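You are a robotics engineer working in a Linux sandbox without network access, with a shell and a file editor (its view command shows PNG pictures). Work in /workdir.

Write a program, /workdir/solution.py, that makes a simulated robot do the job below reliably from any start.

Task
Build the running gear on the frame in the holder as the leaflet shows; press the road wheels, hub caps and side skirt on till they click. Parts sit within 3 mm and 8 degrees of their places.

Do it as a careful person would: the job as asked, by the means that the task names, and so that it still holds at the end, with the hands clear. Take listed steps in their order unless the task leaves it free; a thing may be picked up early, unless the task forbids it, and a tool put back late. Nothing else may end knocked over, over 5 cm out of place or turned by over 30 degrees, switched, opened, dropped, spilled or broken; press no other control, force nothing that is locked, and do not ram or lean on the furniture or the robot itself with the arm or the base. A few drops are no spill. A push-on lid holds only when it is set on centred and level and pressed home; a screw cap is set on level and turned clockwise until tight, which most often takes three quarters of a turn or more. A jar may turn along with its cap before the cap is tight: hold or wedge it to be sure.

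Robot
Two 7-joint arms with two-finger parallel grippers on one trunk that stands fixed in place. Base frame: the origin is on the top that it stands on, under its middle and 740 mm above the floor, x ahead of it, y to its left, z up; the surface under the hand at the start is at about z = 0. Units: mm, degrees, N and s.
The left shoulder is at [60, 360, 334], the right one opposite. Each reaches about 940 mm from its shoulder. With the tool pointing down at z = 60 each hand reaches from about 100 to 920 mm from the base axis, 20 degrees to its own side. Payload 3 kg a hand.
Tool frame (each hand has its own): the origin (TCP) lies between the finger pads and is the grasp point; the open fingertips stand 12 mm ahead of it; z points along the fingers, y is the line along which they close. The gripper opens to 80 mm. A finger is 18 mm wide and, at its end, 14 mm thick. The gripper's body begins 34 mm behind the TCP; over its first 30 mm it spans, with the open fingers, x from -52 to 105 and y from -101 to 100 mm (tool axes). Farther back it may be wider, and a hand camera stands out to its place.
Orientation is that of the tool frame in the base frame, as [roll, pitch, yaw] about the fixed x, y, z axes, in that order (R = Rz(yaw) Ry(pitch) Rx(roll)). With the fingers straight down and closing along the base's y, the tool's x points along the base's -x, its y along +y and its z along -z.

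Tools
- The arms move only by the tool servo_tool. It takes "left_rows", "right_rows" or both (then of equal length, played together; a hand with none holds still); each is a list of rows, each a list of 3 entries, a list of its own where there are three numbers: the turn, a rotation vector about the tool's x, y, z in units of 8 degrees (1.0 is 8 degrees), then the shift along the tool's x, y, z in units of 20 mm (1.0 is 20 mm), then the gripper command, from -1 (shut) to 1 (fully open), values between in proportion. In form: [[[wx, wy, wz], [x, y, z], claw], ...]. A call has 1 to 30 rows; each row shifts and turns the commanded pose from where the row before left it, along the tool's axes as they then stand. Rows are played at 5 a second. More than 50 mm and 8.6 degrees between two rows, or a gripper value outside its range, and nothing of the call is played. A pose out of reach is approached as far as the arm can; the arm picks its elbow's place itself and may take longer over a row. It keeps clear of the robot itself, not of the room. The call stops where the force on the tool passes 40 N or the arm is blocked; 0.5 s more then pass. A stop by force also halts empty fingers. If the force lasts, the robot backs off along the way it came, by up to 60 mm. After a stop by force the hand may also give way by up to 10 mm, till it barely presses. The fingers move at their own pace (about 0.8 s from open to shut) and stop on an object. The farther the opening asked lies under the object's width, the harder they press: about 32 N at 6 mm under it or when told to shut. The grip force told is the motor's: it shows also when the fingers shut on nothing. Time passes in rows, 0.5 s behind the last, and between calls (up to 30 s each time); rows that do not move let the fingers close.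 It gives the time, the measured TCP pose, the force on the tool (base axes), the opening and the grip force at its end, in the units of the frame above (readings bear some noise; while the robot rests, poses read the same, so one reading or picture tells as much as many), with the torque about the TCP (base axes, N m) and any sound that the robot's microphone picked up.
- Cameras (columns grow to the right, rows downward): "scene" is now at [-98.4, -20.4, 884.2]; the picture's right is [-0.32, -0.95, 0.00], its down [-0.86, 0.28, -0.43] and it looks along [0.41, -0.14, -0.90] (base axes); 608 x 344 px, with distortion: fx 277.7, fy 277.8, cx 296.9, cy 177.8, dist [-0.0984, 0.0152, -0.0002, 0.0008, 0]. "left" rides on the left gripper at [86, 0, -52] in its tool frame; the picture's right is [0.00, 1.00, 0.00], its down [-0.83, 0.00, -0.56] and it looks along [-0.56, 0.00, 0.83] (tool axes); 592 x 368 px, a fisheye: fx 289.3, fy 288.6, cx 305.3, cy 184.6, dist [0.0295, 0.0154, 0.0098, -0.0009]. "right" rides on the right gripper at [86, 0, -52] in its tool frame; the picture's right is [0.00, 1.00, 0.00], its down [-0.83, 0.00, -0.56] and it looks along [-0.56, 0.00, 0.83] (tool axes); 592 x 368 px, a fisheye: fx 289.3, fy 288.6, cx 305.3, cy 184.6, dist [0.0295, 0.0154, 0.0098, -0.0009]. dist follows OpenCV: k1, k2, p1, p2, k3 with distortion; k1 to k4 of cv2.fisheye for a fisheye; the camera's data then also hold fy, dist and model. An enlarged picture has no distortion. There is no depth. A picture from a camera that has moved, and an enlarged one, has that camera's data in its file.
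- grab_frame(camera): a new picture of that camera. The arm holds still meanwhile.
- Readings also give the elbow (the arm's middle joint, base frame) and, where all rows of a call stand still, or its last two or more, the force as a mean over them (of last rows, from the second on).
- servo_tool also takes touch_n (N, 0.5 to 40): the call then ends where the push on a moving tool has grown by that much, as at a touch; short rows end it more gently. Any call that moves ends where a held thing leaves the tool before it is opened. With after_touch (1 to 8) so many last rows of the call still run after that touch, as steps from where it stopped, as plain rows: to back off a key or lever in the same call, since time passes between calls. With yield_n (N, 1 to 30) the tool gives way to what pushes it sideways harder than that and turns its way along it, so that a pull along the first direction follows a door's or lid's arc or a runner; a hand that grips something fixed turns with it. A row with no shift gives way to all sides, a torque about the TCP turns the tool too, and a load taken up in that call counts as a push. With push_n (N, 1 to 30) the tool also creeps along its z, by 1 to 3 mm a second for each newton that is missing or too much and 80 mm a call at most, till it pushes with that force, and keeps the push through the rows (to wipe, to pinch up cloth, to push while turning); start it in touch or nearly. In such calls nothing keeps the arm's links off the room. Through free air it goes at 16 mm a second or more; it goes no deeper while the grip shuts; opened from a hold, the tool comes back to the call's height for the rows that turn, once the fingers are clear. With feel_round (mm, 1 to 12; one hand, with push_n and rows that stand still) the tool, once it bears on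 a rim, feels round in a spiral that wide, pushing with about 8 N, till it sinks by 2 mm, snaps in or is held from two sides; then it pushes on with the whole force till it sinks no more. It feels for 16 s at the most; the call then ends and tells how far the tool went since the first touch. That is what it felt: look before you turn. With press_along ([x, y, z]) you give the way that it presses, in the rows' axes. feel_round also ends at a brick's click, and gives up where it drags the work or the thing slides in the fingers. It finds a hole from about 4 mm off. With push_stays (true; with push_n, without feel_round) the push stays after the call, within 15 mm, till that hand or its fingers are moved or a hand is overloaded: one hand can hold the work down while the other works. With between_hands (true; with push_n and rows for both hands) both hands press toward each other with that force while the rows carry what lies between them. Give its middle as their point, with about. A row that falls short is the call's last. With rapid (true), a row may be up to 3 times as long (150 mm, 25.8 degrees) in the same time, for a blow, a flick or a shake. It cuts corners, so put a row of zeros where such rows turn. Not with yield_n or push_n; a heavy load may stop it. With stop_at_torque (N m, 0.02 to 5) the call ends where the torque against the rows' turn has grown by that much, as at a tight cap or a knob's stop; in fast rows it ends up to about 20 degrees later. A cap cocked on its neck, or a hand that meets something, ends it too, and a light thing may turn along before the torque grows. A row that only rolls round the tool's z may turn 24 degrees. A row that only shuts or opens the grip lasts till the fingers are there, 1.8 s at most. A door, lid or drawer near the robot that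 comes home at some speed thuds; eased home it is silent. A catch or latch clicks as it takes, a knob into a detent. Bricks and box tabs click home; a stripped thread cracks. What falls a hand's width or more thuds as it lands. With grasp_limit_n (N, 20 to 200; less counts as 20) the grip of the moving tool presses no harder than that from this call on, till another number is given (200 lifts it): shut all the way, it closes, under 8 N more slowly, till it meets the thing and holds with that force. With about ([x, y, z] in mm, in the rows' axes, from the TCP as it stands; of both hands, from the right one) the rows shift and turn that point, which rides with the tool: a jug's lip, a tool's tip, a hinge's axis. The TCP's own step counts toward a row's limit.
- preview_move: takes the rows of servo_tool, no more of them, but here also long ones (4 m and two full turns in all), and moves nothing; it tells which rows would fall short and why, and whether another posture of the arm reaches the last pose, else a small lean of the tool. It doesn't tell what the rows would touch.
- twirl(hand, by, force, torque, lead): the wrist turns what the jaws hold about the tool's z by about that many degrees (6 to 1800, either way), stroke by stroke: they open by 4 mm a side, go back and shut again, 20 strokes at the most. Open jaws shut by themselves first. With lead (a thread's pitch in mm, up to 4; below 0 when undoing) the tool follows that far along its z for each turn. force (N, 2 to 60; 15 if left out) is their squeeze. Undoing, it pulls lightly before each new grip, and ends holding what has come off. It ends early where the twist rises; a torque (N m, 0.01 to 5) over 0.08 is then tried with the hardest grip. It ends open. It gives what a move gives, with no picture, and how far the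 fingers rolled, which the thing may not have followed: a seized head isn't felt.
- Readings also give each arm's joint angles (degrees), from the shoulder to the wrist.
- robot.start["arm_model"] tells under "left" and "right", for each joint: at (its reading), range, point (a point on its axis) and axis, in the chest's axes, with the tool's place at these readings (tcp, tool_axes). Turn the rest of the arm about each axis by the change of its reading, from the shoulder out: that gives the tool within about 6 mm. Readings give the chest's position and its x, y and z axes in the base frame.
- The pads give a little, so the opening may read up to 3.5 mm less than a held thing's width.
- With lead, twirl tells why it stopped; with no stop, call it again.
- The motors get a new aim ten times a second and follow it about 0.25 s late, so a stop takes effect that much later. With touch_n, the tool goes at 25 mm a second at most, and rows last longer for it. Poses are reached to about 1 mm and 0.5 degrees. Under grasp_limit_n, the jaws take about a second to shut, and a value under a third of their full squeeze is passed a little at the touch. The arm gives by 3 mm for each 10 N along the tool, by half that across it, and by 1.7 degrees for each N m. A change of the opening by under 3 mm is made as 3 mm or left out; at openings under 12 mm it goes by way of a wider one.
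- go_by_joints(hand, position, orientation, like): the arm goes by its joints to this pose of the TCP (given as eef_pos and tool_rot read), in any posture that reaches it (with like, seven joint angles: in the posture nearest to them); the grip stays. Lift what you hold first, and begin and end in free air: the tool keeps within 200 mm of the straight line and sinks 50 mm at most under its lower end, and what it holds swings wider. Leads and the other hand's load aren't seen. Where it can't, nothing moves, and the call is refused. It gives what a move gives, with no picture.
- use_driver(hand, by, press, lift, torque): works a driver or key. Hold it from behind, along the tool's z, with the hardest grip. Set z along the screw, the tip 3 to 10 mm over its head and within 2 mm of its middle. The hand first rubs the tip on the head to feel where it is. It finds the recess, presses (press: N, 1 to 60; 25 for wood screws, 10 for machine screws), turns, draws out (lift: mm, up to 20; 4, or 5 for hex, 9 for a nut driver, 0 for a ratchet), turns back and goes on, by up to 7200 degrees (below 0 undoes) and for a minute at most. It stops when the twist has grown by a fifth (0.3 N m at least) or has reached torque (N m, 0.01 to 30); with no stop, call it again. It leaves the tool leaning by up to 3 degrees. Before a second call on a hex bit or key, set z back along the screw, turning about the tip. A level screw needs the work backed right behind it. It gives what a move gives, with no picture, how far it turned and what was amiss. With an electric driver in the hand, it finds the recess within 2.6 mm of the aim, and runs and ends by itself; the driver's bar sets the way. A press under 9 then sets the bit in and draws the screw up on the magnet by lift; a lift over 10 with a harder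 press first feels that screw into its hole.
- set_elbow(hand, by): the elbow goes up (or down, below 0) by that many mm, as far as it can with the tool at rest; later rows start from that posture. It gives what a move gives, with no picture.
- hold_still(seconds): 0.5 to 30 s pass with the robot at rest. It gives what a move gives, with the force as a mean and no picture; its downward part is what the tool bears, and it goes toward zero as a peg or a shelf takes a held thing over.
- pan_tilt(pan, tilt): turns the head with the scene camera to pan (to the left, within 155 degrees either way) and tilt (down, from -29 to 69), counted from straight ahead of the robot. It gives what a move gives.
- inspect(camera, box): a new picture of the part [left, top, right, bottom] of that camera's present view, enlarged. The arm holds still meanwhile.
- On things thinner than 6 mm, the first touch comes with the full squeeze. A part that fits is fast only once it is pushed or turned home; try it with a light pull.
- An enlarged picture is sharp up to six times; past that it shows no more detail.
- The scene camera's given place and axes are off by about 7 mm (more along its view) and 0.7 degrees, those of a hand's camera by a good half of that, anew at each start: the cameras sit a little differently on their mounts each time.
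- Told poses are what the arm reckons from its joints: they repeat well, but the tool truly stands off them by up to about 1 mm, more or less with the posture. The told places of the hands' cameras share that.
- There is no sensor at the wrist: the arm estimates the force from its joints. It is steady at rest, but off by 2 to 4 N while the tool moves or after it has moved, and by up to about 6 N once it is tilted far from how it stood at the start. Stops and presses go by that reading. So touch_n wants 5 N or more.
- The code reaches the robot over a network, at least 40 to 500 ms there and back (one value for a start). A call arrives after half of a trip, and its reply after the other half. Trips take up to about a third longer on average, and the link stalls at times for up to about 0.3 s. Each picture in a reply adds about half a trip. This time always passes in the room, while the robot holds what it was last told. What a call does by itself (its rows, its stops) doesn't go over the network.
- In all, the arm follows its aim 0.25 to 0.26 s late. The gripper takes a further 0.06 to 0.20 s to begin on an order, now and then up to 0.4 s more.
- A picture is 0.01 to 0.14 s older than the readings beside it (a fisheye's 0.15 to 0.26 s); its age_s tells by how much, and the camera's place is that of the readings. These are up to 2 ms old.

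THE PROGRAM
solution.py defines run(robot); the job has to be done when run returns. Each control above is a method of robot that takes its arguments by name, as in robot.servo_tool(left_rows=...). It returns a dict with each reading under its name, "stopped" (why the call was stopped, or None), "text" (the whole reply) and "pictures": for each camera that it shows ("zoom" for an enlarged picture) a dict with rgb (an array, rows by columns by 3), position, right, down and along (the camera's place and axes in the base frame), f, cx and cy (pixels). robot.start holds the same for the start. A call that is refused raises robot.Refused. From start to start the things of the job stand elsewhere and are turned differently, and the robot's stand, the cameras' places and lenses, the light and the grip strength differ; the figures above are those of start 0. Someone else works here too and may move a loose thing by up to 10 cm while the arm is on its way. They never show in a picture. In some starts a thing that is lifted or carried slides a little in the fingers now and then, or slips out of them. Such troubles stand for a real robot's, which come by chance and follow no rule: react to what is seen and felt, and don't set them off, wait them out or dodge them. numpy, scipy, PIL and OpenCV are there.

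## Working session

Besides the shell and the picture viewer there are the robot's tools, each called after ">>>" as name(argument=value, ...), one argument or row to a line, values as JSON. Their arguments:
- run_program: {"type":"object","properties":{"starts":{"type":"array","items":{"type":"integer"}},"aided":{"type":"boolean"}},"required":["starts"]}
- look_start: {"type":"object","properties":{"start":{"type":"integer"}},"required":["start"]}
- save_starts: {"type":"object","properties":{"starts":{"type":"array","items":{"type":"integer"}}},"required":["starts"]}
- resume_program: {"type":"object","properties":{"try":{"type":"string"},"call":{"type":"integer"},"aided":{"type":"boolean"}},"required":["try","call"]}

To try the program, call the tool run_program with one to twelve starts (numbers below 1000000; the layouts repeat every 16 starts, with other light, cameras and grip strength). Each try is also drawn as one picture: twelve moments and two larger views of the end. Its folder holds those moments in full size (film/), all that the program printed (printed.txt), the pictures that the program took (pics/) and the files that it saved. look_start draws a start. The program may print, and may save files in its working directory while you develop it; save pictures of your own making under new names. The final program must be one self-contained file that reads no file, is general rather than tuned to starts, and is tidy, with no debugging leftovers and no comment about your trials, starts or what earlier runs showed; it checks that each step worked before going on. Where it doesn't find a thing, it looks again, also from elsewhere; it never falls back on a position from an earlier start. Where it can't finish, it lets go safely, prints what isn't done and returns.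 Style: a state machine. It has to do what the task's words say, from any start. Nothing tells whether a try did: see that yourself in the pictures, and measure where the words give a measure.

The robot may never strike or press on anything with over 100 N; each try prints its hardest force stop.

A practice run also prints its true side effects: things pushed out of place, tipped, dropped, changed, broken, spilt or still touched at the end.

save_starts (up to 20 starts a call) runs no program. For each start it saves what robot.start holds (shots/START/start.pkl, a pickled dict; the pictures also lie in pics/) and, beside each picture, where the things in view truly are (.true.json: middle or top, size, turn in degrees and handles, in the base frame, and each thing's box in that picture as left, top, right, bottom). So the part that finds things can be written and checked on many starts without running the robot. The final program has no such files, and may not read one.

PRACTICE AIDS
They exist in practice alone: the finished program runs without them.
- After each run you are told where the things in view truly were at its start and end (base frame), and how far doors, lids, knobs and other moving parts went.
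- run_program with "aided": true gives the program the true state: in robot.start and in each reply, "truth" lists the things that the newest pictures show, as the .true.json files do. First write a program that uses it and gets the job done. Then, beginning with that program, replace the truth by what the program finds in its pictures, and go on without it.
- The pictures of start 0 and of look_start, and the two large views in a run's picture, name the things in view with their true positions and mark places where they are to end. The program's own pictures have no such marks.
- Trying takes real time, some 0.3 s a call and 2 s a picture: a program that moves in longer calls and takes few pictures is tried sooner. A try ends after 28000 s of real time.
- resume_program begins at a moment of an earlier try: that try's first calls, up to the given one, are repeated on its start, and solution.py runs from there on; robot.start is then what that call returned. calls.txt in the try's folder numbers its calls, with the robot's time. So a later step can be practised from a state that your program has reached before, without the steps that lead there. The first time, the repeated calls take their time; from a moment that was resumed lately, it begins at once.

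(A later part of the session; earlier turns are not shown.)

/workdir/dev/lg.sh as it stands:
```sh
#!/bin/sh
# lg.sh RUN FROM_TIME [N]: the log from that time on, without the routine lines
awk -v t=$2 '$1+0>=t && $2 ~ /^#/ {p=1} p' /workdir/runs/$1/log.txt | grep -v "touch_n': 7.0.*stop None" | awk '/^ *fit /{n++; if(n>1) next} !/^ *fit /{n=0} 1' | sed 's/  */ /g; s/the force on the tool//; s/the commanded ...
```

```bash
cd /workdir; t=$(grep "side skirt" runs/019_start39/log.txt | head -1 | awk '{print $1}'); dev/lg.sh 019_start39 $t 70; grep -h "40 N" runs/019_start3[3589]/log.txt | sed 's/  */ /g' | cut -c1-110
```

```text
 480.0 #286-289 check -> CHOOSE at [399.5 380. 450.4 -90. 0. 0.1] gap 60.7 tw 0
 480.0 #289-290 choose -> APPROACH side skirt DRAG right part [483.9 38.8 2. 6.5] start [483.9 38.8 23. 6.5 0. 0. ] open 80 room 21.0 goal [469.9 38.8 2. -0.1]
 485.9 #290-292 approach -> CHOOSE side[484.4 39.3 2. 6.5]
 485.9 #292-293 choose -> DRAG side skirt DRAG right part [484.4 39.3 2. 6.5] start [484.4 39.3 23. 6.5 0. 0. ] open 80 room 21.0 goal [470.4 39.3 2. -0.1]
 #297 {'touch_n': 7.0} pos [484.6 39.8 22.7] F [-1.2 -0.5 2.4] gap 80.0 heard None stop row 4 (right hand):  changed by as much as was asked; 
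 #298 {'push_n': 8} pos [468. 40.1 22.6] F [-0.6 -0.7 7.7] gap 79.9 heard None stop None
 498.5 #293-300 drag -> CHOOSE at [467.2 38.6 74.9 -1.8 0. -0. ] gap 80.0 tw 0
 498.5 #300-301 choose -> APPROACH side skirt SEAT right part [470.4 39.3 2. -0.1] start [470.3 24.3 16.5 89.9 0. -4. ] open 40 room 6.3 goal [400.3 39.9 33. -0.1]
 503.1 #301-303 approach -> CHOOSE side[467.6 39. 2. -1.2]
 508.5 #303-306 choose -> APPROACH side skirt SEAT left part [467.6 39. 2. -1.2] start [467.9 54. 15.5 -91.2 0. 0. ] open 40 room 3.0 goal [400.3 39.9 33. -0.1]
 512.7 #306-308 approach -> CHOOSE side[466.2 38.3 2. -1.2]
 512.7 #308-309 choose -> APPROACH side skirt DRAG left part [466.2 38.3 2. -1.2] start [466.2 38.3 23. -1.2 0. 0. ] open 80 room 15.0 goal [470.2 38.3 2. -0.1]
 518.9 #309-311 approach -> CHOOSE side[465.6 38. 2. -1. ]
 518.9 #311-312 choose -> DRAG side skirt DRAG left part [465.6 38. 2. -1. ] start [465.6 38. 23. -1. 0. 0. ] open 80 room 15.0 goal [471.6 38. 2. -0.1]
 #315 {'touch_n': 7.0} pos [465.7 38.7 22.4] F [0.2 0.2 1.5] gap 79.7 heard None stop row 4 (left hand):  changed by as much as was asked; 
 #316 {'push_n': 8} pos [472.7 37.7 22.6] F [-3.4 -0.3 8.2] gap 79.7 heard None stop None
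 528.7 #312-318 drag -> CHOOSE at [473.1 39. 74.9 0.2 -0.1 0. ] gap 79.7 tw 0
 528.7 #318-319 choose -> APPROACH side skirt SEAT left part [471.6 38. 2. -0.1] start [471.6 53. 16.5 -90.1 0. 4. ] open 40 room 5.9 goal [400.3 39.9 33. -0.1]
 533.4 #319-321 approach -> CHOOSE side[472.8 37.8 2. -0.2]
 533.4 #321-322 choose -> GRASP side skirt SEAT left part [472.8 37.8 2. -0.2] start [472.9 52.8 16.5 -90.2 0. 4. ] open 44 room 4.8 goal [400.3 39.9 33. -0.1]
 544.5 #322-329 grasp -> CARRY at [473. 53. 16.8 -90. 0.2 3.8] gap 33.1 tw 0 part-seat [ 74.4 -1.1 -31. ]
 546.8 #329-330 carry -> ALIGN at [400.3 55.7 99.5 -89.8 -0.1 -0.1] gap 33.1 tw 0 part-seat [ 0.8 1.5 51.7]
 fit side skirt guess [ 15. 0. -14.8 90. 0. 0. ] -> [15.73, -0.14, -15.57, 89.65, -0.06, 0.0] sup 0.83 inview 0.50
 556.4 #330-338 align -> INSERT at [399.4 54.2 59.3 -89.9 0. -0.1] gap 33.1 tw 0 part-seat [-0.3 -0.7 10.7]
 #339 {'touch_n': 9} pos [399.8 54.4 56.3] F [ 0.4 -0.3 0.8] gap 33.1 heard None stop row 5 (left hand):  changed by as much as was asked; 
 #340 {'push_n': 10, 'feel_round': 3} pos [399.4 55.3 48.9] F [ 3.6 -1. 6.3] gap 33.4 heard None stop None
 577.1 #338-341 insert -> PRESS at [399.4 55.6 49. -91.9 -0.2 2.1] gap 33.4 tw 0 part-seat [-0.2 0.7 0.5]
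 #342 {'push_n': 30} pos [399.4 55.8 47.8] F [-3. 6. 29.7] gap 33.2 heard snap stop None
 #343 {} pos [399.5 55.7 47.8] F [-0.2 -1. 1.1] gap 33.2 heard None stop row 2 (left hand):  passed its limit at 40 N (the readings are from after the 
 580.7 #341-343 press -> RELEASE at [399.5 55.7 47.8 -91.7 -0.2 2.1] gap 33.2 tw 0 part-seat [-0.1 0.8 -0.7]
 584.7 #343-346 release -> CHECK at [399.5 55.8 84.2 -91.7 -0.2 2.1] gap 42.2 tw 0
 fit side skirt guess [400.3 39.9 33. -0.1 0. 0. ] -> [399.97, 39.46, 33.24, -0.45, 0.0, 0.0] sup 1.00 inview 1.00
 588.7 #346-349 check -> TAMP at [400.2 380.3 449.8 -90. -0.3 0.1] gap 42.2 tw 0
 #352 {'touch_n': 7.0} pos [402.9 111.5 54.2] F [ 0.1 -1.3 2.4] gap 0.0 heard None stop row 4 (left hand):  changed by as much as was asked; 
 #353 {'push_n': 30} pos [402.9 111.5 54.1] F [-5.3 4.3 30.1] gap 0.0 heard None stop None
 #356 {'touch_n': 7.0} pos [402.1 -31.9 54.2] F [0.1 0.3 2. ] gap 0.0 heard None stop row 4 (left hand):  changed by as much as was asked; 
 #357 {'push_n': 30} pos [402.2 -32.1 54. ] F [-7.5 9. 29.9] gap 0.0 heard None stop None
 #358 {} pos [402.2 -31.7 54.2] F [-0.6 -0.4 0. ] gap 0.0 heard None stop row 2 (left hand):  passed its limit at 40 N (the readings are from after the 
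 609.7 #349-360 tamp -> CHECK at [402.3 -32.6 85. -90.1 -0.1 0. ] gap 50.4 tw 0
 fit side skirt guess [400.3 39.9 33. -0.1 0. 0. ] -> [400.24, 39.24, 33.25, -0.48, 0.0, 0.0] sup 1.00 inview 1.00
 613.7 #360-363 check -> TAMP at [399.3 380. 450.2 -89.9 0. 0.2] gap 50.4 tw 0
 #366 {'touch_n': 7.0} pos [402.4 111.6 54.3] F [0.3 0.3 1.6] gap 0.0 heard None stop row 4 (left hand):  changed by as much as was asked; 
 #367 {'push_n': 30} pos [402.7 111.6 54.1] F [-5.6 6.6 30.3] gap 0.0 heard None stop None
 #368 {} pos [402.8 111.6 54.2] F [-1.3 0.9 4.6] gap 0.0 heard None stop row 2 (left hand):  passed its limit at 40 N (the readings are from after the 
 #370 {'touch_n': 7.0} pos [403.3 -32.5 54.3] F [-0.3 0.9 1.3] gap 0.0 heard None stop row 4 (left hand):  changed by as much as was asked; 
 #371 {'push_n': 30} pos [403.5 -32.5 54.1] F [-7.3 9.4 29. ] gap 0.0 heard None stop None
 #372 {} pos [403.7 -32.6 54.3] F [-0.8 0.2 2.2] gap 0.0 heard None stop row 2 (left hand):  passed its limit at 40 N (the readings are from after the 
 635.0 #363-374 tamp -> CHECK at [403.1 -32.5 84.5 -90.1 0.2 0. ] gap 50.5 tw 0
 fit side skirt guess [400.3 39.9 33. -0.1 0. 0. ] -> [400.36, 39.24, 33.32, -0.43, 0.0, 0.0] sup 1.00 inview 1.00
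 639.1 #374-377 check -> CHOOSE at [399.7 380.5 450.3 -89.8 0. 0.1] gap 50.5 tw 0
 639.1 #377-377 choose -> INSPECT SEAT left part [472.8 37.8 2. -0.2] start [472.9 52.8 16.5 -90.2 0. 4. ] open 44 room 4.8 goal [400.3 39.9 33. -0.1]
 fit road wheel guess [369.3 60. 15. -0.1 0. 0. ] -> [369.21, 59.25, 15.39, -0.06, 0.0, 0.0] sup 1.00 inview 1.00
 639.1 #377-378 inspect -> WITHDRAW at [399.7 380.5 450.3 -89.8 0. 0.1] gap 50.5 tw 0
 639.1 #378-378 withdraw -> END at [399.7 380.5 450.3 -89.8 0. 0.1] gap 50.5 tw 0
 #367 {} pos [403.2 62.2 54. ] F [0.2 0.7 4.6] gap 0.0 heard None stop stopped in row 2 (left hand): the force
 #371 {} pos [404. -82.8 53.7] F [-0.7 2.7 3.4] gap 0.0 heard None stop stopped in row 2 (left hand): the forc
 #331 {} pos [403.5 62.6 54.6] F [-0.3 -0.7 0.9] gap 0.0 heard None stop stopped in row 2 (left hand): the for
 #345 {} pos [403.3 62.5 54.4] F [-0.7 -0.3 1.7] gap 0.0 heard None stop stopped in row 2 (left hand): the for
 #354 {} pos [402.9 64.1 54.4] F [-0.6 -1.4 2.7] gap 0.4 heard None stop stopped in row 2 (right hand): the fo
 #368 {} pos [403.5 63.4 54.5] F [-0.5 -2.1 1.4] gap 0.4 heard None stop stopped in row 2 (right hand): the fo
 #343 {} pos [399.5 55.7 47.8] F [-0.2 -1. 1.1] gap 33.2 heard None stop stopped in row 2 (left hand): the for
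 #358 {} pos [402.2 -31.7 54.2] F [-0.6 -0.4 0. ] gap 0.0 heard None stop stopped in row 2 (left hand): the fo
 #368 {} pos [402.8 111.6 54.2] F [-1.3 0.9 4.6] gap 0.0 heard None stop stopped in row 2 (left hand): the for
 #372 {} pos [403.7 -32.6 54.3] F [-0.8 0.2 2.2] gap 0.0 heard None stop stopped in row 2 (left hand): the for
```

```bash
cd /workdir; for s in 33 35 38; do echo == $s; t=$(grep "side skirt" runs/019_start$s/log.txt | head -1 | awk '{print $1}'); dev/lg.sh 019_start$s $t 70 | sed '/release ->/q' | tail -n +2 | cut -c1-175; done; python dev/res.py runs/019_start3[3589] | grep -A4 "^track\|^side"
```

```text
== 33
 459.1 #289-290 choose -> APPROACH side skirt DRAG right part [501.6 15.8 2. 187.6] start [501.6 15.8 23. 7.6 0. 0. ] open 80 room 17.1 goal [473.6 15.8 2. 180. ]
 464.4 #290-292 approach -> CHOOSE side[501.9 15.6 2. 187.7]
 464.4 #292-293 choose -> DRAG side skirt DRAG right part [501.9 15.6 2. 187.7] start [501.9 15.6 23. 7.7 0. 0. ] open 80 room 16.8 goal [471.9 15.6 2. 180. ]
 #298 {'touch_n': 7.0} pos [502.3 15.4 22.9] F [0.3 0.1 1.8] gap 79.6 heard None stop row 4 (right hand):  changed by as much as was asked; 
 #299 {'push_n': 8} pos [467.2 15.5 22.7] F [3.9 1.3 7.8] gap 79.6 heard None stop None
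 477.7 #293-301 drag -> CHOOSE at [464.6 15.3 73.3 -1.8 -0.2 0.1] gap 79.6 tw 0
 477.7 #301-302 choose -> APPROACH side skirt STAGE right part [471.9 15.6 2. 180. ] start [471.9 15.6 15.5 90. 0. 0. ] open 40 room 7.2 goal [250.4 20.6 2. 155. ]
 482.8 #302-304 approach -> CHOOSE side[466.6 14.9 2. 178.3]
 482.8 #304-305 choose -> APPROACH side skirt DRAG right part [466.6 14.9 2. 178.3] start [466.6 14.9 23. -1.7 0. 0. ] open 80 room 15.0 goal [472.6 14.9 2. 180. ]
 488.5 #305-307 approach -> CHOOSE side[466. 15.6 2. 178.3]
 488.5 #307-308 choose -> DRAG side skirt DRAG right part [466. 15.6 2. 178.3] start [466. 15.6 23. -1.7 0. 0. ] open 80 room 15.1 goal [472. 15.6 2. 180. ]
 #313 {'touch_n': 7.0} pos [466.2 15.2 23. ] F [1.4 2.6 0.4] gap 79.6 heard None stop row 4 (right hand):  changed by as much as was asked; 
 #314 {'push_n': 8} pos [473.1 16.5 22.8] F [-5.4 0.4 8.8] gap 79.9 heard None stop None
 500.7 #308-316 drag -> CHOOSE at [473.4 15. 74.1 0.2 -0.2 -0. ] gap 79.6 tw 0
 500.7 #316-317 choose -> APPROACH side skirt STAGE right part [472. 15.6 2. 180. ] start [472. 15.6 15.5 90. 0. 0. ] open 40 room 7.3 goal [250.4 20.6 2. 155. ]
 505.6 #317-319 approach -> CHOOSE side[473.7 15.1 2. 180.4]
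 505.6 #319-320 choose -> GRASP side skirt STAGE right part [473.7 15.1 2. 180.4] start [473.7 15.1 15.5 90.4 0. 0. ] open 44 room 6.7 goal [250.4 20.6 2. 205. ]
 515.2 #320-326 grasp -> CARRY at [473.5 15. 15.7 90.2 0.1 -0.1] gap 33.1 tw 0 part-seat [ 72.7 23.9 -31. ]
 518.0 #326-327 carry -> SET_DOWN at [251.7 19.6 98.3 115.1 -0.1 -0.2] gap 33.1 tw 1 part-seat [-149.1 28.6 51.6]
 #329 {'touch_n': 6} pos [251.7 20.1 15.5] F [-0.8 0.4 0.9] gap 33.1 heard None stop row 6 (right hand):  changed by as much as was asked; 
 526.2 #327-333 set_down -> CHOOSE at [251.5 20.2 74.7 115. 0. 0. ] gap 42.5 tw 0
 530.9 #333-336 choose -> APPROACH side skirt SEAT left part [250.4 20.6 2. 205. ] start [ 256.7 7. 15.5 -245. 0. 0. ] open 50 room 17.2 goal [400.4 -9.4 33. -0. ]
 537.1 #336-338 approach -> CHOOSE side[251.4 20. 2. 205.1]
 537.1 #338-339 choose -> GRASP side skirt SEAT left part [251.4 20. 2. 205.1] start [ 257.7 6.4 15.5 -244.9 0. 0. ] open 50 room 16.4 goal [400.4 -9.4 33. -0. ]
 545.2 #339-344 grasp -> CARRY at [ 258.1 5.9 16.5 -244.8 0.2 0.3] gap 33.1 tw 0 part-seat [-148.2 29.3 -31. ]
 551.0 #344-345 carry -> ALIGN at [400.7 4.9 100.9 -90.2 -0.2 -0.1] gap 33.1 tw 0 part-seat [ 0.8 -0.2 53.5]
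 fit side skirt guess [ 15. 0. -14.5 90. 0. 0. ] -> [15.95, 0.13, -15.38, 89.94, -0.11, 0.0] sup 0.76 inview 0.57
 560.0 #345-353 align -> INSERT at [399.8 6.2 59.4 -90.3 0. -0.2] gap 33.1 tw 0 part-seat [-0.1 0.2 11. ]
 #354 {'touch_n': 9} pos [400.4 5.8 49.5] F [-1.2 -0.4 1.8] gap 33.1 heard None stop None
 561.9 #353-354 insert -> PRESS at [400.4 5.8 49.5 -90.2 0.1 0. ] gap 33.1 tw 0 part-seat [ 0.6 -0.2 1.1]
 #355 {'push_n': 30} pos [400.5 6. 47.9] F [-4.4 7.9 28.8] gap 33.1 heard snap stop None
 565.7 #354-356 press -> RELEASE at [400.5 5.8 47.9 -90.2 -0.2 0. ] gap 33.1 tw 0 part-seat [ 0.7 -0.3 -0.4]
 569.9 #356-359 release -> CHECK at [399.8 6.5 82.8 -90.2 -0.1 0. ] gap 42.1 tw 0
== 35
 477.6 #299-300 choose -> APPROACH side skirt SEAT left part [283. 13. 2. 6.] start [281.4 27.9 15.5 -84. 0. 0. ] open 50 room 7.6 goal [399.6 -9.8 33. 0. ]
 482.4 #300-302 approach -> CHOOSE side[284.1 13.3 2. 6. ]
 482.4 #302-303 choose -> GRASP side skirt SEAT left part [284.1 13.3 2. 6. ] start [282.6 28.2 15.5 -84. 0. 0. ] open 50 room 6.4 goal [399.6 -9.8 33. 0. ]
 491.1 #303-308 grasp -> CARRY at [281.8 28.3 15.5 -83.9 0.1 0.1] gap 33.2 tw 0 part-seat [-116.9 23.2 -31. ]
 493.5 #308-309 carry -> ALIGN at [401.3 5.7 100. -89.8 0.1 -0.1] gap 33.2 tw 0 part-seat [ 1. 0.5 53.5]
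 fit side skirt guess [ 15. 0. -13.5 90. 0. 0. ] -> [15.39, 0.19, -14.32, 90.09, -0.15, 0.0] sup 0.78 inview 0.55
 502.8 #309-317 align -> INSERT at [399.7 5.5 57.9 -89.8 0.1 -0.1] gap 33.2 tw 0 part-seat [-0.4 -0.1 10.6]
 #318 {'touch_n': 9} pos [399.9 5.2 48.1] F [0.6 0.2 3.2] gap 33.2 heard None stop None
 504.8 #317-318 insert -> PRESS at [399.9 5.2 48.1 -89.8 0.1 0. ] gap 33.2 tw 0 part-seat [-0.2 -0.4 0.8]
 #319 {'push_n': 30} pos [400.2 5.4 47. ] F [-3.9 5.6 27.7] gap 33.2 heard snap stop None
 508.7 #318-320 press -> RELEASE at [400.1 5.4 47. -89.9 0.1 0.1] gap 33.2 tw 0 part-seat [ 0. -0.2 -0.3]
 513.5 #320-323 release -> CHECK at [399.6 5.3 83.3 -89.9 0.1 0.1] gap 42.2 tw 0
== 38
 482.6 #296-297 choose -> APPROACH side skirt DRAG right part [510.4 -25. 2. -1.5] start [510.4 -25. 23. -1.5 0. 0. ] open 80 room 12.5 goal [480.4 -25. 2. 0.1]
 488.6 #297-299 approach -> CHOOSE side[509.4 -25. 2. -1.5]
 488.6 #299-300 choose -> DRAG side skirt DRAG right part [509.4 -25. 2. -1.5] start [509.4 -25. 23. -1.5 0. 0. ] open 80 room 13.5 goal [471.4 -25. 2. 0.1]
 #304 {'touch_n': 7.0} pos [510.5 -24.7 22.7] F [-0.6 -0.9 2.3] gap 79.6 heard None stop row 3 (right hand):  changed by as much as was asked; 
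 #305 {'push_n': 8} pos [462.3 -23.6 22.8] F [ 2.3 -0.7 7.9] gap 79.6 heard None stop None
 501.9 #300-307 drag -> CHOOSE at [460.9 -25. 74.8 0.4 -0.1 -0. ] gap 79.6 tw 0
 501.9 #307-308 choose -> APPROACH side skirt SEAT right part [471.4 -25. 2. 0.1] start [471.4 -40. 15.5 90.1 0. 0. ] open 40 room 7.2 goal [399.9 -9.8 33. 0.1]
 506.6 #308-310 approach -> CHOOSE side[462.4 -24.3 2. 0.2]
 506.6 #310-311 choose -> APPROACH side skirt DRAG right part [462.4 -24.3 2. 0.2] start [462.4 -24.3 23. 0.2 0. 0. ] open 80 room 15.0 goal [480.4 -24.3 2. 0.1]
 512.6 #311-313 approach -> CHOOSE side[461.6 -24.2 2. 0.3]
 512.6 #313-314 choose -> DRAG side skirt DRAG right part [461.6 -24.2 2. 0.3] start [461.6 -24.2 23. 0.3 0. 0. ] open 80 room 15.0 goal [471.6 -24.2 2. 0.1]
 #318 {'touch_n': 7.0} pos [462.1 -23. 22.7] F [-1.1 -0.7 0.8] gap 79.6 heard None stop row 4 (right hand):  changed by as much as was asked; 
 #319 {'push_n': 8} pos [473.4 -23.5 23. ] F [-2.5 -2.3 9. ] gap 79.6 heard None stop None
 524.8 #314-321 drag -> CHOOSE at [473.7 -23.5 75.2 -0.1 0. 0.1] gap 79.6 tw 0
 524.8 #321-322 choose -> APPROACH side skirt SEAT right part [471.6 -24.2 2. 0.1] start [471.6 -39.2 15.5 90.1 0. 0. ] open 40 room 7.4 goal [399.9 -9.8 33. 0.1]
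 529.4 #322-324 approach -> CHOOSE side[473.8 -24.6 2. 0.3]
 529.4 #324-325 choose -> GRASP side skirt SEAT right part [473.8 -24.6 2. 0.3] start [473.8 -39.6 15.5 90.3 0. 0. ] open 44 room 5.7 goal [399.9 -9.8 33. 0.1]
 537.7 #325-330 grasp -> CARRY at [473.3 -39.9 15.8 90.2 0.2 -0.2] gap 33.1 tw 0 part-seat [ 73.4 -15.7 -31.1]
 539.9 #330-331 carry -> ALIGN at [400. -25.2 100.2 89.7 0.2 -0. ] gap 33.1 tw 0 part-seat [ 0.2 -1. 53.3]
 fit side skirt guess [ 15. 0. -13.8 -90. 0. 0. ] -> [16.25, 0.06, -14.89, -89.88, -0.25, 0.0] sup 0.71 inview 0.54
 549.8 #331-339 align -> INSERT at [400.2 -25.3 58.8 89.7 0.2 0. ] gap 33.1 tw 0 part-seat [ 0.3 0.1 10.9]
 #340 {'touch_n': 9} pos [400.2 -25.1 54.2] F [-0.6 -1.4 0.4] gap 33.1 heard None stop row 5 (right hand):  changed by as much as was asked; 
 #341 {'push_n': 10, 'feel_round': 3} pos [399.9 -25.7 48.9] F [-0.5 -0.5 -0.4] gap 33.1 heard None stop row 8 (right hand): it sank and bears again, or is held from two sides
 557.7 #339-341 insert -> PRESS at [399.9 -25.7 48.9 89.9 0.1 -0.2] gap 33.1 tw 0 part-seat [ 0. -0.2 1. ]
 #342 {'push_n': 30} pos [400.3 -25.5 47.5] F [-8.6 -9.1 28.3] gap 33.1 heard snap stop None
 561.8 #341-343 press -> RELEASE at [400.3 -25.4 47.5 90. 0.1 -0.2] gap 33.1 tw 0 part-seat [ 0.4 0.1 -0.4]
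 566.8 #343-346 release -> CHECK at [400.2 -25.6 83.5 90. 0.2 -0.2] gap 42.5 tw 0
track 4 mean [0.3 0.1 2.0] sd [0.3 0.3 0.8] feel 1
    33 r -14.6 [ 59.6  -0.4 -14.7   0.1] [-0.3 -0.1  1.4] 0.66 
    35 r -14.7 [ 55.7   0.5 -18.6   3.3] [ 0.5 -0.3  3.2] 0.67 feel
    38 l -15.1 [ 57.5  -0.4 -14.2   0.2] [0.4 0.5 2.2] 0.73 
    39 l -14.9 [ 56.3  -0.7 -14.1   1.0] [0.4 0.2 1.2] 0.6 
side skirt 4 mean [-0.0  0.0 -0.5] sd [0.4 0.4 0.1] feel 2
    33 l -14.5 [ 15.9   0.1 -15.4  -0.1] [ 0.3  0.7 -0.4] 0.76 
    35 l -13.5 [ 15.4   0.2 -14.3  -0.1] [ 0.2 -0.0 -0.3] 0.78 
    38 r -13.8 [ 16.2   0.1 -14.9  -0.2] [ 0.1 -0.4 -0.4] 0.72 feel
    39 l -14.8 [ 15.7  -0.1 -15.6  -0.0] [-0.8 -0.1 -0.7] 0.84 feel
```

```bash
cd /workdir; ls; ls dev dev/src; wc -l dev/src/*; cat dev/mk.sh
```

```text
dev
log.txt
pics
runs
shots
solution.py
start0
dev:
ba.pkl
ba.py
cal.pkl
col.py
dbg.py
dv.py
e1.py
e2.py
e20.py
e3.py
e4.py
e5.py
e6.py
e7.py
e8.py
lg.sh
lib0.py
m2.py
meas.py
mk.sh
mont.py
poses5.pkl
res.py
sc.pkl
src
sub.py
t1.py
t10.py
t11.py
t12.py
t13.py
t14.py
t15.py
t16.py
t17.py
t18.py
t19.py
t2.py
t3.py
t4.py
t5.py
t6.py
t7.py
t8.py
t9.py
tri.py

dev/src:
a_geometry.py
b_vision.py
c_parts.py
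d_arm.py
e_table.py
f_job.py
  111 dev/src/a_geometry.py
  205 dev/src/b_vision.py
  189 dev/src/c_parts.py
  137 dev/src/d_arm.py
  310 dev/src/e_table.py
  451 dev/src/f_job.py
 1403 total
cd /workdir; cat dev/src/[a-f]_*.py "$@" > solution.py; python3 -m pyflakes solution.py 2>/dev/null; python3 -c "import ast;ast.parse(open('solution.py').read())"
```

```bash
cd /workdir; cat dev/src/a_geometry.py dev/src/b_vision.py
```

```text
"""Builds the running gear of a model tank on the side frame in its holder.

The order is the leaflet's: road wheels, idler and sprocket, hub caps, track, side skirt.
Units are mm, degrees and N. A pose is (x, y, z, yaw, pitch, roll) in the base frame.
A part's origin is the middle of its underside. The frame's origin lies on the table under
its middle, with y toward its front and x toward its posts.
"""
from collections import Counter
from dataclasses import dataclass, replace
from enum import Enum, auto
from itertools import product

import cv2
import numpy as np
from scipy.spatial.transform import Rotation


# ------------------------------------------------------------------ geometry

def pose(x=0.0, y=0.0, z=0.0, yaw=0.0, pitch=0.0, roll=0.0):
    return np.array([x, y, z, yaw, pitch, roll], float)


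def rotation(at):
    return Rotation.from_euler('ZYX', at[3:], degrees=True).as_matrix()


def wrapped(angle, period=360.0):
    return (angle + period / 2) % period - period / 2


def pose_of(position, matrix, near_yaw):
    yaw, pitch, roll = Rotation.from_matrix(matrix).as_euler('ZYX', degrees=True)
    return pose(*position, near_yaw + wrapped(yaw - near_yaw), pitch, roll)


def to_base(at, points):
    return np.asarray(points, float) @ rotation(at).T + at[:3]


def to_local(at, points):
    return (np.asarray(points, float) - at[:3]) @ rotation(at)


def composed(first, second):
    """The base pose of what stands at `second` as seen from `first`."""
    matrix = rotation(first) @ rotation(second)
    return pose_of(to_base(first, second[:3]), matrix, first[3] + second[3])


def inverted(at):
    return pose_of(to_local(at, np.zeros(3)), rotation(at).T, -at[3])


def at_height(at, z):
    return pose(at[0], at[1], z, *at[3:])


def apart(first, second):
    return float(np.hypot(first[0] - second[0], first[1] - second[1]))


# A contour is an array of rows (x, y, nx, ny): points with their outward normals.

def circle(radius, centre=(0, 0), count=48, between=(0, 360)):
    angles = np.radians(between[0] + (np.arange(count) + 0.5) / count * (between[1] - between[0]))
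    normals = np.column_stack([np.cos(angles), np.sin(angles)])
    return np.hstack([centre + radius * normals, normals])


def segment(start, end, spacing):
    """A straight side; its outside lies to the right of the way from start to end."""
    start, way = np.asarray(start, float), np.subtract(end, start)
    length = np.hypot(*way)
    count = max(2, round(length / spacing))
    points = start + (np.arange(count)[:, None] + 0.5) / count * way
    return np.hstack([points, np.tile([way[1] / length, -way[0] / length], (count, 1))])


def rectangle(half_x, half_y, spacing):
    corners = [(half_x, -half_y), (half_x, half_y), (-half_x, half_y), (-half_x, -half_y)]
    return np.vstack([segment(corners[i - 1], corners[i], spacing) for i in range(4)])


def belt(pulleys, spacing):
    """The taut loop round circles (x, y, radius) that are listed anticlockwise."""
    headings = []
    for (x0, y0, r0), (x1, y1, r1) in zip(pulleys, pulleys[1:] + pulleys[:1]):
        spread = np.arccos((r0 - r1) / np.hypot(x1 - x0, y1 - y0))
        headings.append(np.arctan2(y1 - y0, x1 - x0) - spread)
    pieces = []
    for i, (x, y, radius) in enumerate(pulleys):
        wrap = (headings[i] - headings[i - 1]) % (2 * np.pi)
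        between = np.degrees([headings[i - 1], headings[i - 1] + wrap])
        pieces.append(circle(radius, (x, y), max(1, round(2 * wrap * radius / spacing)), between))
        normal = np.array([np.cos(headings[i]), np.sin(headings[i])])
        x1, y1, r1 = pulleys[(i + 1) % len(pulleys)]
        pieces.append(segment((x, y) + radius * normal, (x1, y1) + r1 * normal, spacing))
    return np.vstack(pieces)


def hollow(contour):
    return contour * [1, 1, -1, -1]


def grown(contour, by):
    return np.hstack([contour[:, :2] + by * contour[:, 2:], contour[:, 2:]])


def raised(contour, z):
    return np.column_stack([contour[:, :2], np.broadcast_to(z, len(contour))])


# ------------------------------------------------------------------ pictures

# Shades are pairs (log R/G, log B/G): a middle and a width, with the plate balanced to PLATE_SHADE.
PLATE_SHADE = np.array([0.05, -0.15])
SHADES = {
    'tan': ((0.06, -0.24), 0.10),
    'olive': ((-0.19, -0.29), 0.14),
    'steel': ((-0.03, 0.05), 0.14),
    'blue': ((-0.40, 0.62), 0.25),
    'red': ((0.55, 0.10), (0.25, 0.8)),
}
DEEPEST_SHADE = (0.55, 0.62)


class View:
    """A picture with its camera, corrected by that camera's mount error and colour cast."""

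    def __init__(self, picture, mount=np.zeros(6), cast=np.zeros(2)):
        self.picture, self.cast, self.channels = picture, cast, {}
        self.colour = cv2.GaussianBlur(picture['rgb'].astype(np.float32), (0, 0), 0.6)
        self.size = np.array(self.colour.shape[1::-1])
        self.focal = np.array([picture['f'], picture.get('fy', picture['f'])])
        self.centre = np.array([picture['cx'], picture['cy']])
        self.remount(mount)

    def remount(self, mount):
        axes = np.array([self.picture[name] for name in ('right', 'down', 'along')], float)
        self.origin = self.picture['position'] + mount[:3] @ axes
        self.axes = rotation(mount) @ axes

    def project(self, points):
        """Pixels of base points; those behind the lens land far outside the picture."""
        x, y, z = np.moveaxis((points - self.origin) @ self.axes.T, -1, 0)
        lens = self.picture.get('dist')
        if self.picture.get('model') == 'fisheye':
            radius = np.hypot(x, y) + 1e-9
            angle = np.minimum(np.arctan2(radius, z), 1.5)
            gain = angle * np.polyval([*lens[::-1], 1], angle ** 2) / radius
            u, v = x * gain, y * gain
        else:
            u, v = x / np.maximum(z, 1e-3), y / np.maximum(z, 1e-3)
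            if lens is not None:
                k1, k2, p1, p2, k3 = lens
                square = np.minimum(u * u + v * v, 3.0)
                gain = np.polyval([k3, k2, k1, 1], square)
                u, v = (u * gain + 2 * p1 * u * v + p2 * (square + 2 * u * u),
                        v * gain + 2 * p2 * u * v + p1 * (square + 2 * v * v))
        return np.stack([u, v], -1) * self.focal + self.centre

    def shows(self, pixels, margin=4):
        return ((pixels > margin) & (pixels < self.size - 1 - margin)).all(-1)

    def shade(self):
        logs = np.log(cv2.GaussianBlur(self.colour, (0, 0), 0.8) + 6)
        return logs[..., [0, 2]] - logs[..., [1]] - self.cast.astype(np.float32)

    def channel(self, name):
        """An image that drops by about 1 where one leaves a region of that name."""
        if name not in self.channels:
            if name in SHADES:
                middle, width = SHADES[name]
                offset = (np.minimum(self.shade(), DEEPEST_SHADE) - middle) / width
                image = np.exp(-0.5 * (offset ** 2).sum(-1))
            else:
                image = np.log(self.colour.mean(-1) + 6) / (0.35 if name == 'light' else -0.35)
            self.channels[name] = image.astype(np.float32)
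        return self.channels[name]

    @staticmethod
    def sample(image, pixels):
        pixels = np.clip(pixels, -1e4, 1e4).astype(np.float32)
        return cv2.remap(image, pixels, None, cv2.INTER_LINEAR, borderMode=cv2.BORDER_REPLICATE)

    def plan(self, name, area, z, step):
        """A channel as seen from straight above over area (x0, x1, y0, y1) at height z."""
        x, y = np.meshgrid(np.arange(*area[:2], step), np.arange(*area[2:], step), indexing='ij')
        pixels = self.project(np.stack([x, y, np.full(x.shape, z)], -1))
        return self.sample(self.channel(name), pixels), self.shows(pixels), np.stack([x, y], -1)


@dataclass
class Edge:
    """A level contour of a part, swept along a convex profile of (outward, height) corners.

    A crease lies between a top and a wall, and shows only where the wall faces the eye.
    """
    channel: str
    contour: np.ndarray
    profile: tuple
    is_crease: bool = False

    def seen_from(self, eye):
        """The points of the contour's silhouette in the part's frame, and which of them show."""
        out, z = np.array(self.profile, float).T
        toward = ((eye[:2] - self.contour[:, :2]) * self.contour[:, 2:]).sum(1)
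        corner = np.argmax((out - toward[:, None]) / np.maximum(eye[2] - z, 1), axis=1)
        shown = (toward > 0.2 * eye[2]) | (not self.is_crease)
        return raised(grown(self.contour, out[corner, None]), z[corner]), shown


class Tracing:
    """Where a picture shows one edge of a part that is taken to stand at a given pose."""

    def __init__(self, view, edge, at):
        points, shown = edge.seen_from(to_local(at, view.origin))
        shown &= view.shows(view.project(to_base(at, points)))
        self.view, self.channel, self.points = view, edge.channel, points[shown]
        outward = raised(edge.contour[shown, 2:], 0.0)
        pixels = self.pixels(at)
        across = view.project(to_base(at, self.points + 0.1 * outward)) - pixels
        along = view.project(to_base(at, self.points + 0.1 * np.cross(outward, [0, 0, 1]))) - pixels
        self.along = along / np.linalg.norm(along, axis=1, keepdims=True)
        normals = self.along[:, ::-1] * [1, -1]
        self.normals = normals * np.sign((normals * across).sum(1, keepdims=True))
        self.scale = view.focal[0] / np.linalg.norm(to_base(at, self.points) - view.origin, axis=1)

    def pixels(self, at):
        return self.view.project(to_base(at, self.points))

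    def contrast(self, pixels, span):
        """How much the channel drops across the edge at each of the pixels, from 0 to 1."""
        image, step = self.view.channel(self.channel), (self.normals * span[:, None])[:, None]
        drop = self.view.sample(image, pixels - step) - self.view.sample(image, pixels + step)
        return np.clip(drop, 0, 1)

    def follow(self, at, reach):
        """Finds the sharpest fitting edge within reach (mm) of each point."""
        start, limit = self.pixels(at), np.maximum(reach * self.scale, 1.6)
        offsets = np.arange(-np.ceil(limit.max()) - 1.5, np.ceil(limit.max()) + 1.6, 0.5)
        line = start[:, None] + offsets[:, None] * self.normals[:, None]
        colours = sum(self.view.sample(self.view.colour, line + side * self.along[:, None])
                      for side in (-1, 0, 1))
        slope = np.linalg.norm(colours[:, 2:] - colours[:, :-2], axis=-1)
        before, here, after = slope[:, :-2], slope[:, 1:-1], slope[:, 2:]
        offsets, line = offsets[2:-2], line[:, 2:-2]
        contrast = self.contrast(line, np.clip(0.3 * self.scale, 1.7, 3.0))
        nearness = np.clip(1.5 - np.abs(offsets) / limit[:, None], 0, 1)
        worth = (here >= before) & (here > after) & (nearness > 0.5)
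        worth = worth * contrast * nearness * np.sqrt(here)
        best = np.arange(len(start)), worth.argmax(1)
        bend = np.minimum(before - 2 * here + after, -1e-6)[best]
        offset = offsets[best[1]] + 0.25 * np.clip((before - after)[best] / bend, -1, 1)
        self.targets = start + offset[:, None] * self.normals
        self.trust = (worth[best] > 0) * np.clip(4 * contrast[best] - 0.6, 0, 1)
        return self

    def misfit(self, at):
        """The distance of each point from its edge, in units of the expected error."""
        miss = ((self.pixels(at) - self.targets) * self.normals).sum(1)
        return miss / np.hypot(0.35, 0.12 * self.scale)


def tracings(view, edges, at):
    every = (Tracing(view, edge, at) for edge in edges)
    return [tracing for tracing in every if len(tracing.points)]


def best_shift(view, edges, at, span):
    """The pose within span (mm) of `at`, at its height and turn, where the edges fit best."""
    ticks, step = np.linspace(-span, span, 21, retstep=True)
    shifts = np.stack(np.meshgrid(ticks, ticks, [0.0]), -1).reshape(-1, 3)
    score = -1e-3 * np.linalg.norm(shifts, axis=1)
    for tracing in tracings(view, edges, at):
        pixels = view.project(to_base(at, tracing.points)[:, None] + shifts)
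        score += tracing.contrast(pixels, np.maximum(0.7 * step * tracing.scale, 1.5)).sum(0)
    return at + pose(*shifts[np.argmax(score)])


def adjust(views, edges, prior, spread, span, reaches, arrange=lambda values: values):
    """Fits values, which `arrange` turns into a pose, so that the edges meet the pictures.

    Each picture is first searched within span (mm); then the edges are followed within each
    of the reaches in turn. Values with a spread of 0 stay at their prior. Returns the values,
    the share of the points in view that lie on an edge, and the share that is in view.
    """
    values, free = np.array(prior, float), np.flatnonzero(spread)
    weight = 1 / np.square(np.asarray(spread, float)[free])
    for reach in reaches:
        at, traced = arrange(values), []
        for view in views:
            start = best_shift(view, edges, at, span) if span else at
            traced += [tracing.follow(start, reach) for tracing in tracings(view, edges, start)]
        if not traced:
            return values, 0.0, 0.0

        def misfits(trial):
            trial_at = arrange(trial)
            return np.concatenate([tracing.misfit(trial_at) for tracing in traced])

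        misfit, trust = misfits(values), np.concatenate([tracing.trust for tracing in traced])
        nudges = 0.01 * np.eye(len(values))[free]
        slopes = np.column_stack([(misfits(values + nudge) - misfit) / 0.01 for nudge in nudges])
        change = np.zeros(len(free))
        for tolerance in np.geomspace(5 * (reach + span), 2.5, 8):
            say = trust / (1 + ((misfit + slopes @ change) / tolerance) ** 2) ** 2
            weighted = slopes.T * say * min(1, 30 / len(say))
            pull = weighted @ misfit + weight * (values - prior)[free]
            change = -np.linalg.solve(weighted @ slopes + np.diag(weight), pull)
        values[free] += change
        span = 0
    arrange(values)
    support = np.mean(trust * (np.abs(misfit + slopes @ change) < 2.5))
    return values, support, len(trust) / len(views) / sum(len(edge.contour) for edge in edges)
```

```bash
cd /workdir; cat dev/src/c_parts.py
```

```text
# ------------------------------------------------------------------ the kit

WHEEL_PINS = [(-11, y) for y in (-100, -60, -20, 20, 60, 100)]
IDLER_PIN, SPROCKET_PIN = (1, 139), (1, -139)
POSTS = [(29, 85), (29, -85)]
SKIRT_HOLES = [(9, 85), (9, -85)]
MAT_TOP, TRAY_FLOOR, PLATE_TOP = 2.0, 6.0, 13.0
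WHEEL_PIN_TOP, END_PIN_TOP, POST_TOP = 26.2, 37.2, 42.0


@dataclass(eq=False)
class Kind:
    """The shape and looks of a thing.

    Its stencil names a channel and the distances from the outline at which that channel is
    high and at which it is low. Its turns are the yaws that the stencil can't tell apart.
    It counts as seen where the share `least` of its edges in view is found. Its rough edges
    are of use only once its pose is nearly known.
    """
    name: str
    outline: np.ndarray
    height: float
    stencil: tuple
    edges: list
    turns: tuple = (0,)
    least: float = 0.72
    rough_edges: tuple = ()

    def __post_init__(self):
        self.width, self.length = np.ptp(self.outline[:, :2], axis=0)
        self.is_round = self.length < 1.1 * self.width

    def in_full(self):
        return replace(self, edges=[*self.edges, *self.rough_edges])


def flat(channel, contour, z):
    return Edge(channel, contour, ((0, z),))


def swing_arm(pin):
    """The light arm that is moulded on the frame beside a road wheel's pin."""
    corners = [(8.5, -2.45, 0), (18.9, -2.45, 0), (18.9, 2.45, 0), (8.5, 2.45, 0)]
    corners = to_base(pose(*pin, yaw=40.3), corners)[:, :2]
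    return np.vstack([segment(corners[i], corners[i + 1], 2) for i in range(3)])


def tooth(yaw):
    corners = [(12.1, -1.7, 0), (13.8, -1.4, 0), (13.8, 1.4, 0), (12.1, 1.7, 0)]
    corners = to_base(pose(yaw=yaw), corners)[:, :2]
    return np.vstack([segment(corners[i], corners[i + 1], 2) for i in range(3)])


def track_loop(thickness, spacing):
    """The track's inner face, or the loop that lies that thickness outside it."""
    pulleys = [(7, -139, 15), (7, 139, 15), (-5, 100, 17), (-5, -100, 17)]
    return belt([(x, y, radius + thickness) for x, y, radius in pulleys], spacing)


PLATE = rectangle(36.9, 164.8, 8)
FRAME = Kind('frame', PLATE, PLATE_TOP, ('tan', (-25, -15, -6), (5, 10, 18)), [
    flat('light', PLATE, PLATE_TOP),
    flat('light', np.vstack([swing_arm(pin) for pin in WHEEL_PINS]), 13.6),
    flat('light', np.vstack([circle(1.8, pin, 6) for pin in WHEEL_PINS]), WHEEL_PIN_TOP),
], turns=(0, 180))

WHEEL = Kind('road wheel', circle(16), 16, ('light', (-12, -9, -6), (-1.5,)), [
    flat('light', circle(13.0), 16),
])

IDLER = Kind('idler', circle(14), 16, ('olive', (-8, -5, -2), (10, 14)), [
    Edge('dark', circle(14), ((-1.2, 16), (0, 14.8), (0, 0.4), (-0.4, 0))),
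    flat('light', hollow(circle(3.25, count=24)), 16),
])

SPROCKET = Kind('sprocket', circle(14), 16, ('steel', (-7, -4), (10, 14)), [
    flat('light', hollow(circle(4.9, count=36)), 16),
    flat('light', np.vstack([tooth(yaw) for yaw in range(0, 360, 30)]), 15.6),
], turns=(-10, -5, 0, 5, 10, 15))

CAP = Kind('hub cap', circle(7.5), 11, ('red', (-5, -2), (9,)), [
    Edge('red', circle(7.5), ((-7, 11), (-3.5, 10.6), (0, 9.15), (0, 0))),
])

TRACK = Kind('track', track_loop(4.5, 6), 18, ('dark', (-2.5,), (-20, 14)), [
    Edge('dark', hollow(track_loop(0, 4)), ((0, 18), (0, 0))),
    Edge('light', hollow(track_loop(0, 6)), ((0, 18),), is_crease=True),
], turns=(0, 180), least=0.6, rough_edges=(Edge('dark', track_loop(4.3, 3), ((0, 17), (0, 1))),))

SKIRT = Kind('side skirt', rectangle(17, 118, 5), 9, ('tan', (-3, -8), (7, 12)), [
    flat('light', rectangle(17, 118, 5), 9),
    flat('light', np.vstack([hollow(circle(3.75, hole, 20)) for hole in SKIRT_HOLES]), 9),
], turns=(0, 180))

TRAY = Kind('tray', rectangle(85, 135, 4), 11, ('blue', (-3, -9), (3, 9)), [
    Edge('blue', rectangle(85, 135, 10), ((0, 11), (0, 4))),
], least=0.45)

# The leaflet is known by the foot of its face, which leans back.
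LEAFLET_LEAN, LEAFLET_TOP = 0.53, 265
LEAFLET = Kind('leaflet', rectangle(30, 210, 10), 0, ('steel', (-2, -6, -12), (4, 8, 14)), [
    flat('steel', segment((-26, 200), (-26, -200), 8), 0),
])

ROUND_KINDS = (WHEEL, IDLER, SPROCKET, CAP)


# ------------------------------------------------------------------ finding things

def likely_places(view, kind, area, floor, count):
    """The best few poses of the kind's stencil within the area, taken to lie on that floor."""
    step = 1.5 if kind.is_round else 3.0
    channel, highs, lows = kind.stencil
    image, shown, places = view.plan(channel, area, floor + kind.height, step)
    if not shown.any():
        return []
    image = cv2.GaussianBlur(np.where(shown, image, np.median(image[shown])), (0, 0), 0.7)
    half = int((np.hypot(kind.width, kind.length) / 2 + 1.5 * max(lows)) / step) + 2
    yaws = [0] if kind.is_round else range(-90, 270 if kind is TRACK else 90, 3)
    scores = []
    for yaw in yaws:
        kernel = np.zeros((2 * half + 1, 2 * half + 1), np.float32)
        for distances, sign in ((highs, 1), (lows, -1)):
            points = np.vstack([raised(grown(kind.outline, by), 0) for by in distances])
            cells = np.rint(to_base(pose(yaw=yaw), points)[:, :2] / step).astype(int) + half
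            np.add.at(kernel, tuple(cells.T), sign / len(cells))
        scores.append(cv2.filter2D(image, -1, kernel, borderType=cv2.BORDER_REPLICATE))
    score, turn, found = np.max(scores, 0), np.argmax(scores, 0), []
    while len(found) < count and score.max() > 0.15:
        cell = np.unravel_index(score.argmax(), score.shape)
        found.append(pose(*places[cell], floor, yaws[turn[cell]]))
        score[np.linalg.norm(places - places[cell], axis=-1) < 0.8 * kind.width] = 0
    return found


def lowered(view, kind, at, floor):
    """The pose on that floor at which the thing's top shows where it does at `at`."""
    top = at[:3] + (0, 0, kind.height)
    top = top + (top - view.origin) * (floor - at[2]) / (top[2] - view.origin[2])
    return pose(top[0], top[1], floor, *at[3:])


def fit_thing(view, kind, guess, spread, span, turns=None, arrange=lambda values: values):
    """The best of the fits that begin at the guess, turned each way that it may lie."""
    reaches = (2, 1, 0.5, 0.3) if kind.is_round else (5, 3, 1.5, 0.8, 0.5)
    spread = np.multiply(spread, [1, 1, 1, len(kind.turns) > 1 or not kind.is_round, 1, 1])
    fits = [adjust([view], kind.edges, guess + pose(yaw=turn), spread, span, reaches, arrange)
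            for turn in turns or kind.turns]
    return max(fits, key=lambda fit: fit[1])


def find(views, kind, area, floor_at, count):
    """Poses of the things of a kind that lie in the area, the best seen first."""
    found, spread = [], (20, 20, 0.2 if kind.is_round else 0, 6, 0, 0)
    for view in views:
        for place in likely_places(view, kind, area, MAT_TOP, count):
            guess = lowered(view, kind, place, floor_at(place))
            at, support, in_view = fit_thing(view, kind, guess, spread, 5 if kind.is_round else 12)
            if support > kind.least and in_view > 0.4:
                found.append((support + 0.2 * in_view, at))
    kept = []
    for _, at in sorted(found, key=lambda fit: -fit[0]):
        if all(apart(at, other) > 0.7 * kind.length for other in kept):
            kept.append(at)
    return kept


def colour_cast(view, frame):
    """The camera's colour cast, as the frame's plate shows it."""
    pixels = view.project(to_base(frame, raised(grown(PLATE, -12), PLATE_TOP)))
    shades = view.sample(view.shade(), pixels[None, view.shows(pixels)])[0]
    return view.cast + np.median(shades, 0) - PLATE_SHADE


def calibrate(pictures, frame, frame_spread, mount_spread):
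    """Fits the frame's pose and the camera's mount error to pictures of the bare frame."""
    views = [View(picture) for picture in pictures]

    def arrange(values):
        for view in views:
            view.remount(values[6:])
        return values[:6]

    values, support, _ = adjust(views, FRAME.edges, np.r_[frame, np.zeros(6)],
                                np.r_[frame_spread, mount_spread], 25, (5, 4, 3, 2, 1, 0.5, 0.5), arrange)
    cast = np.mean([colour_cast(view, values[:6]) for view in views], 0)
    return values[:6], values[6:], cast, support
```

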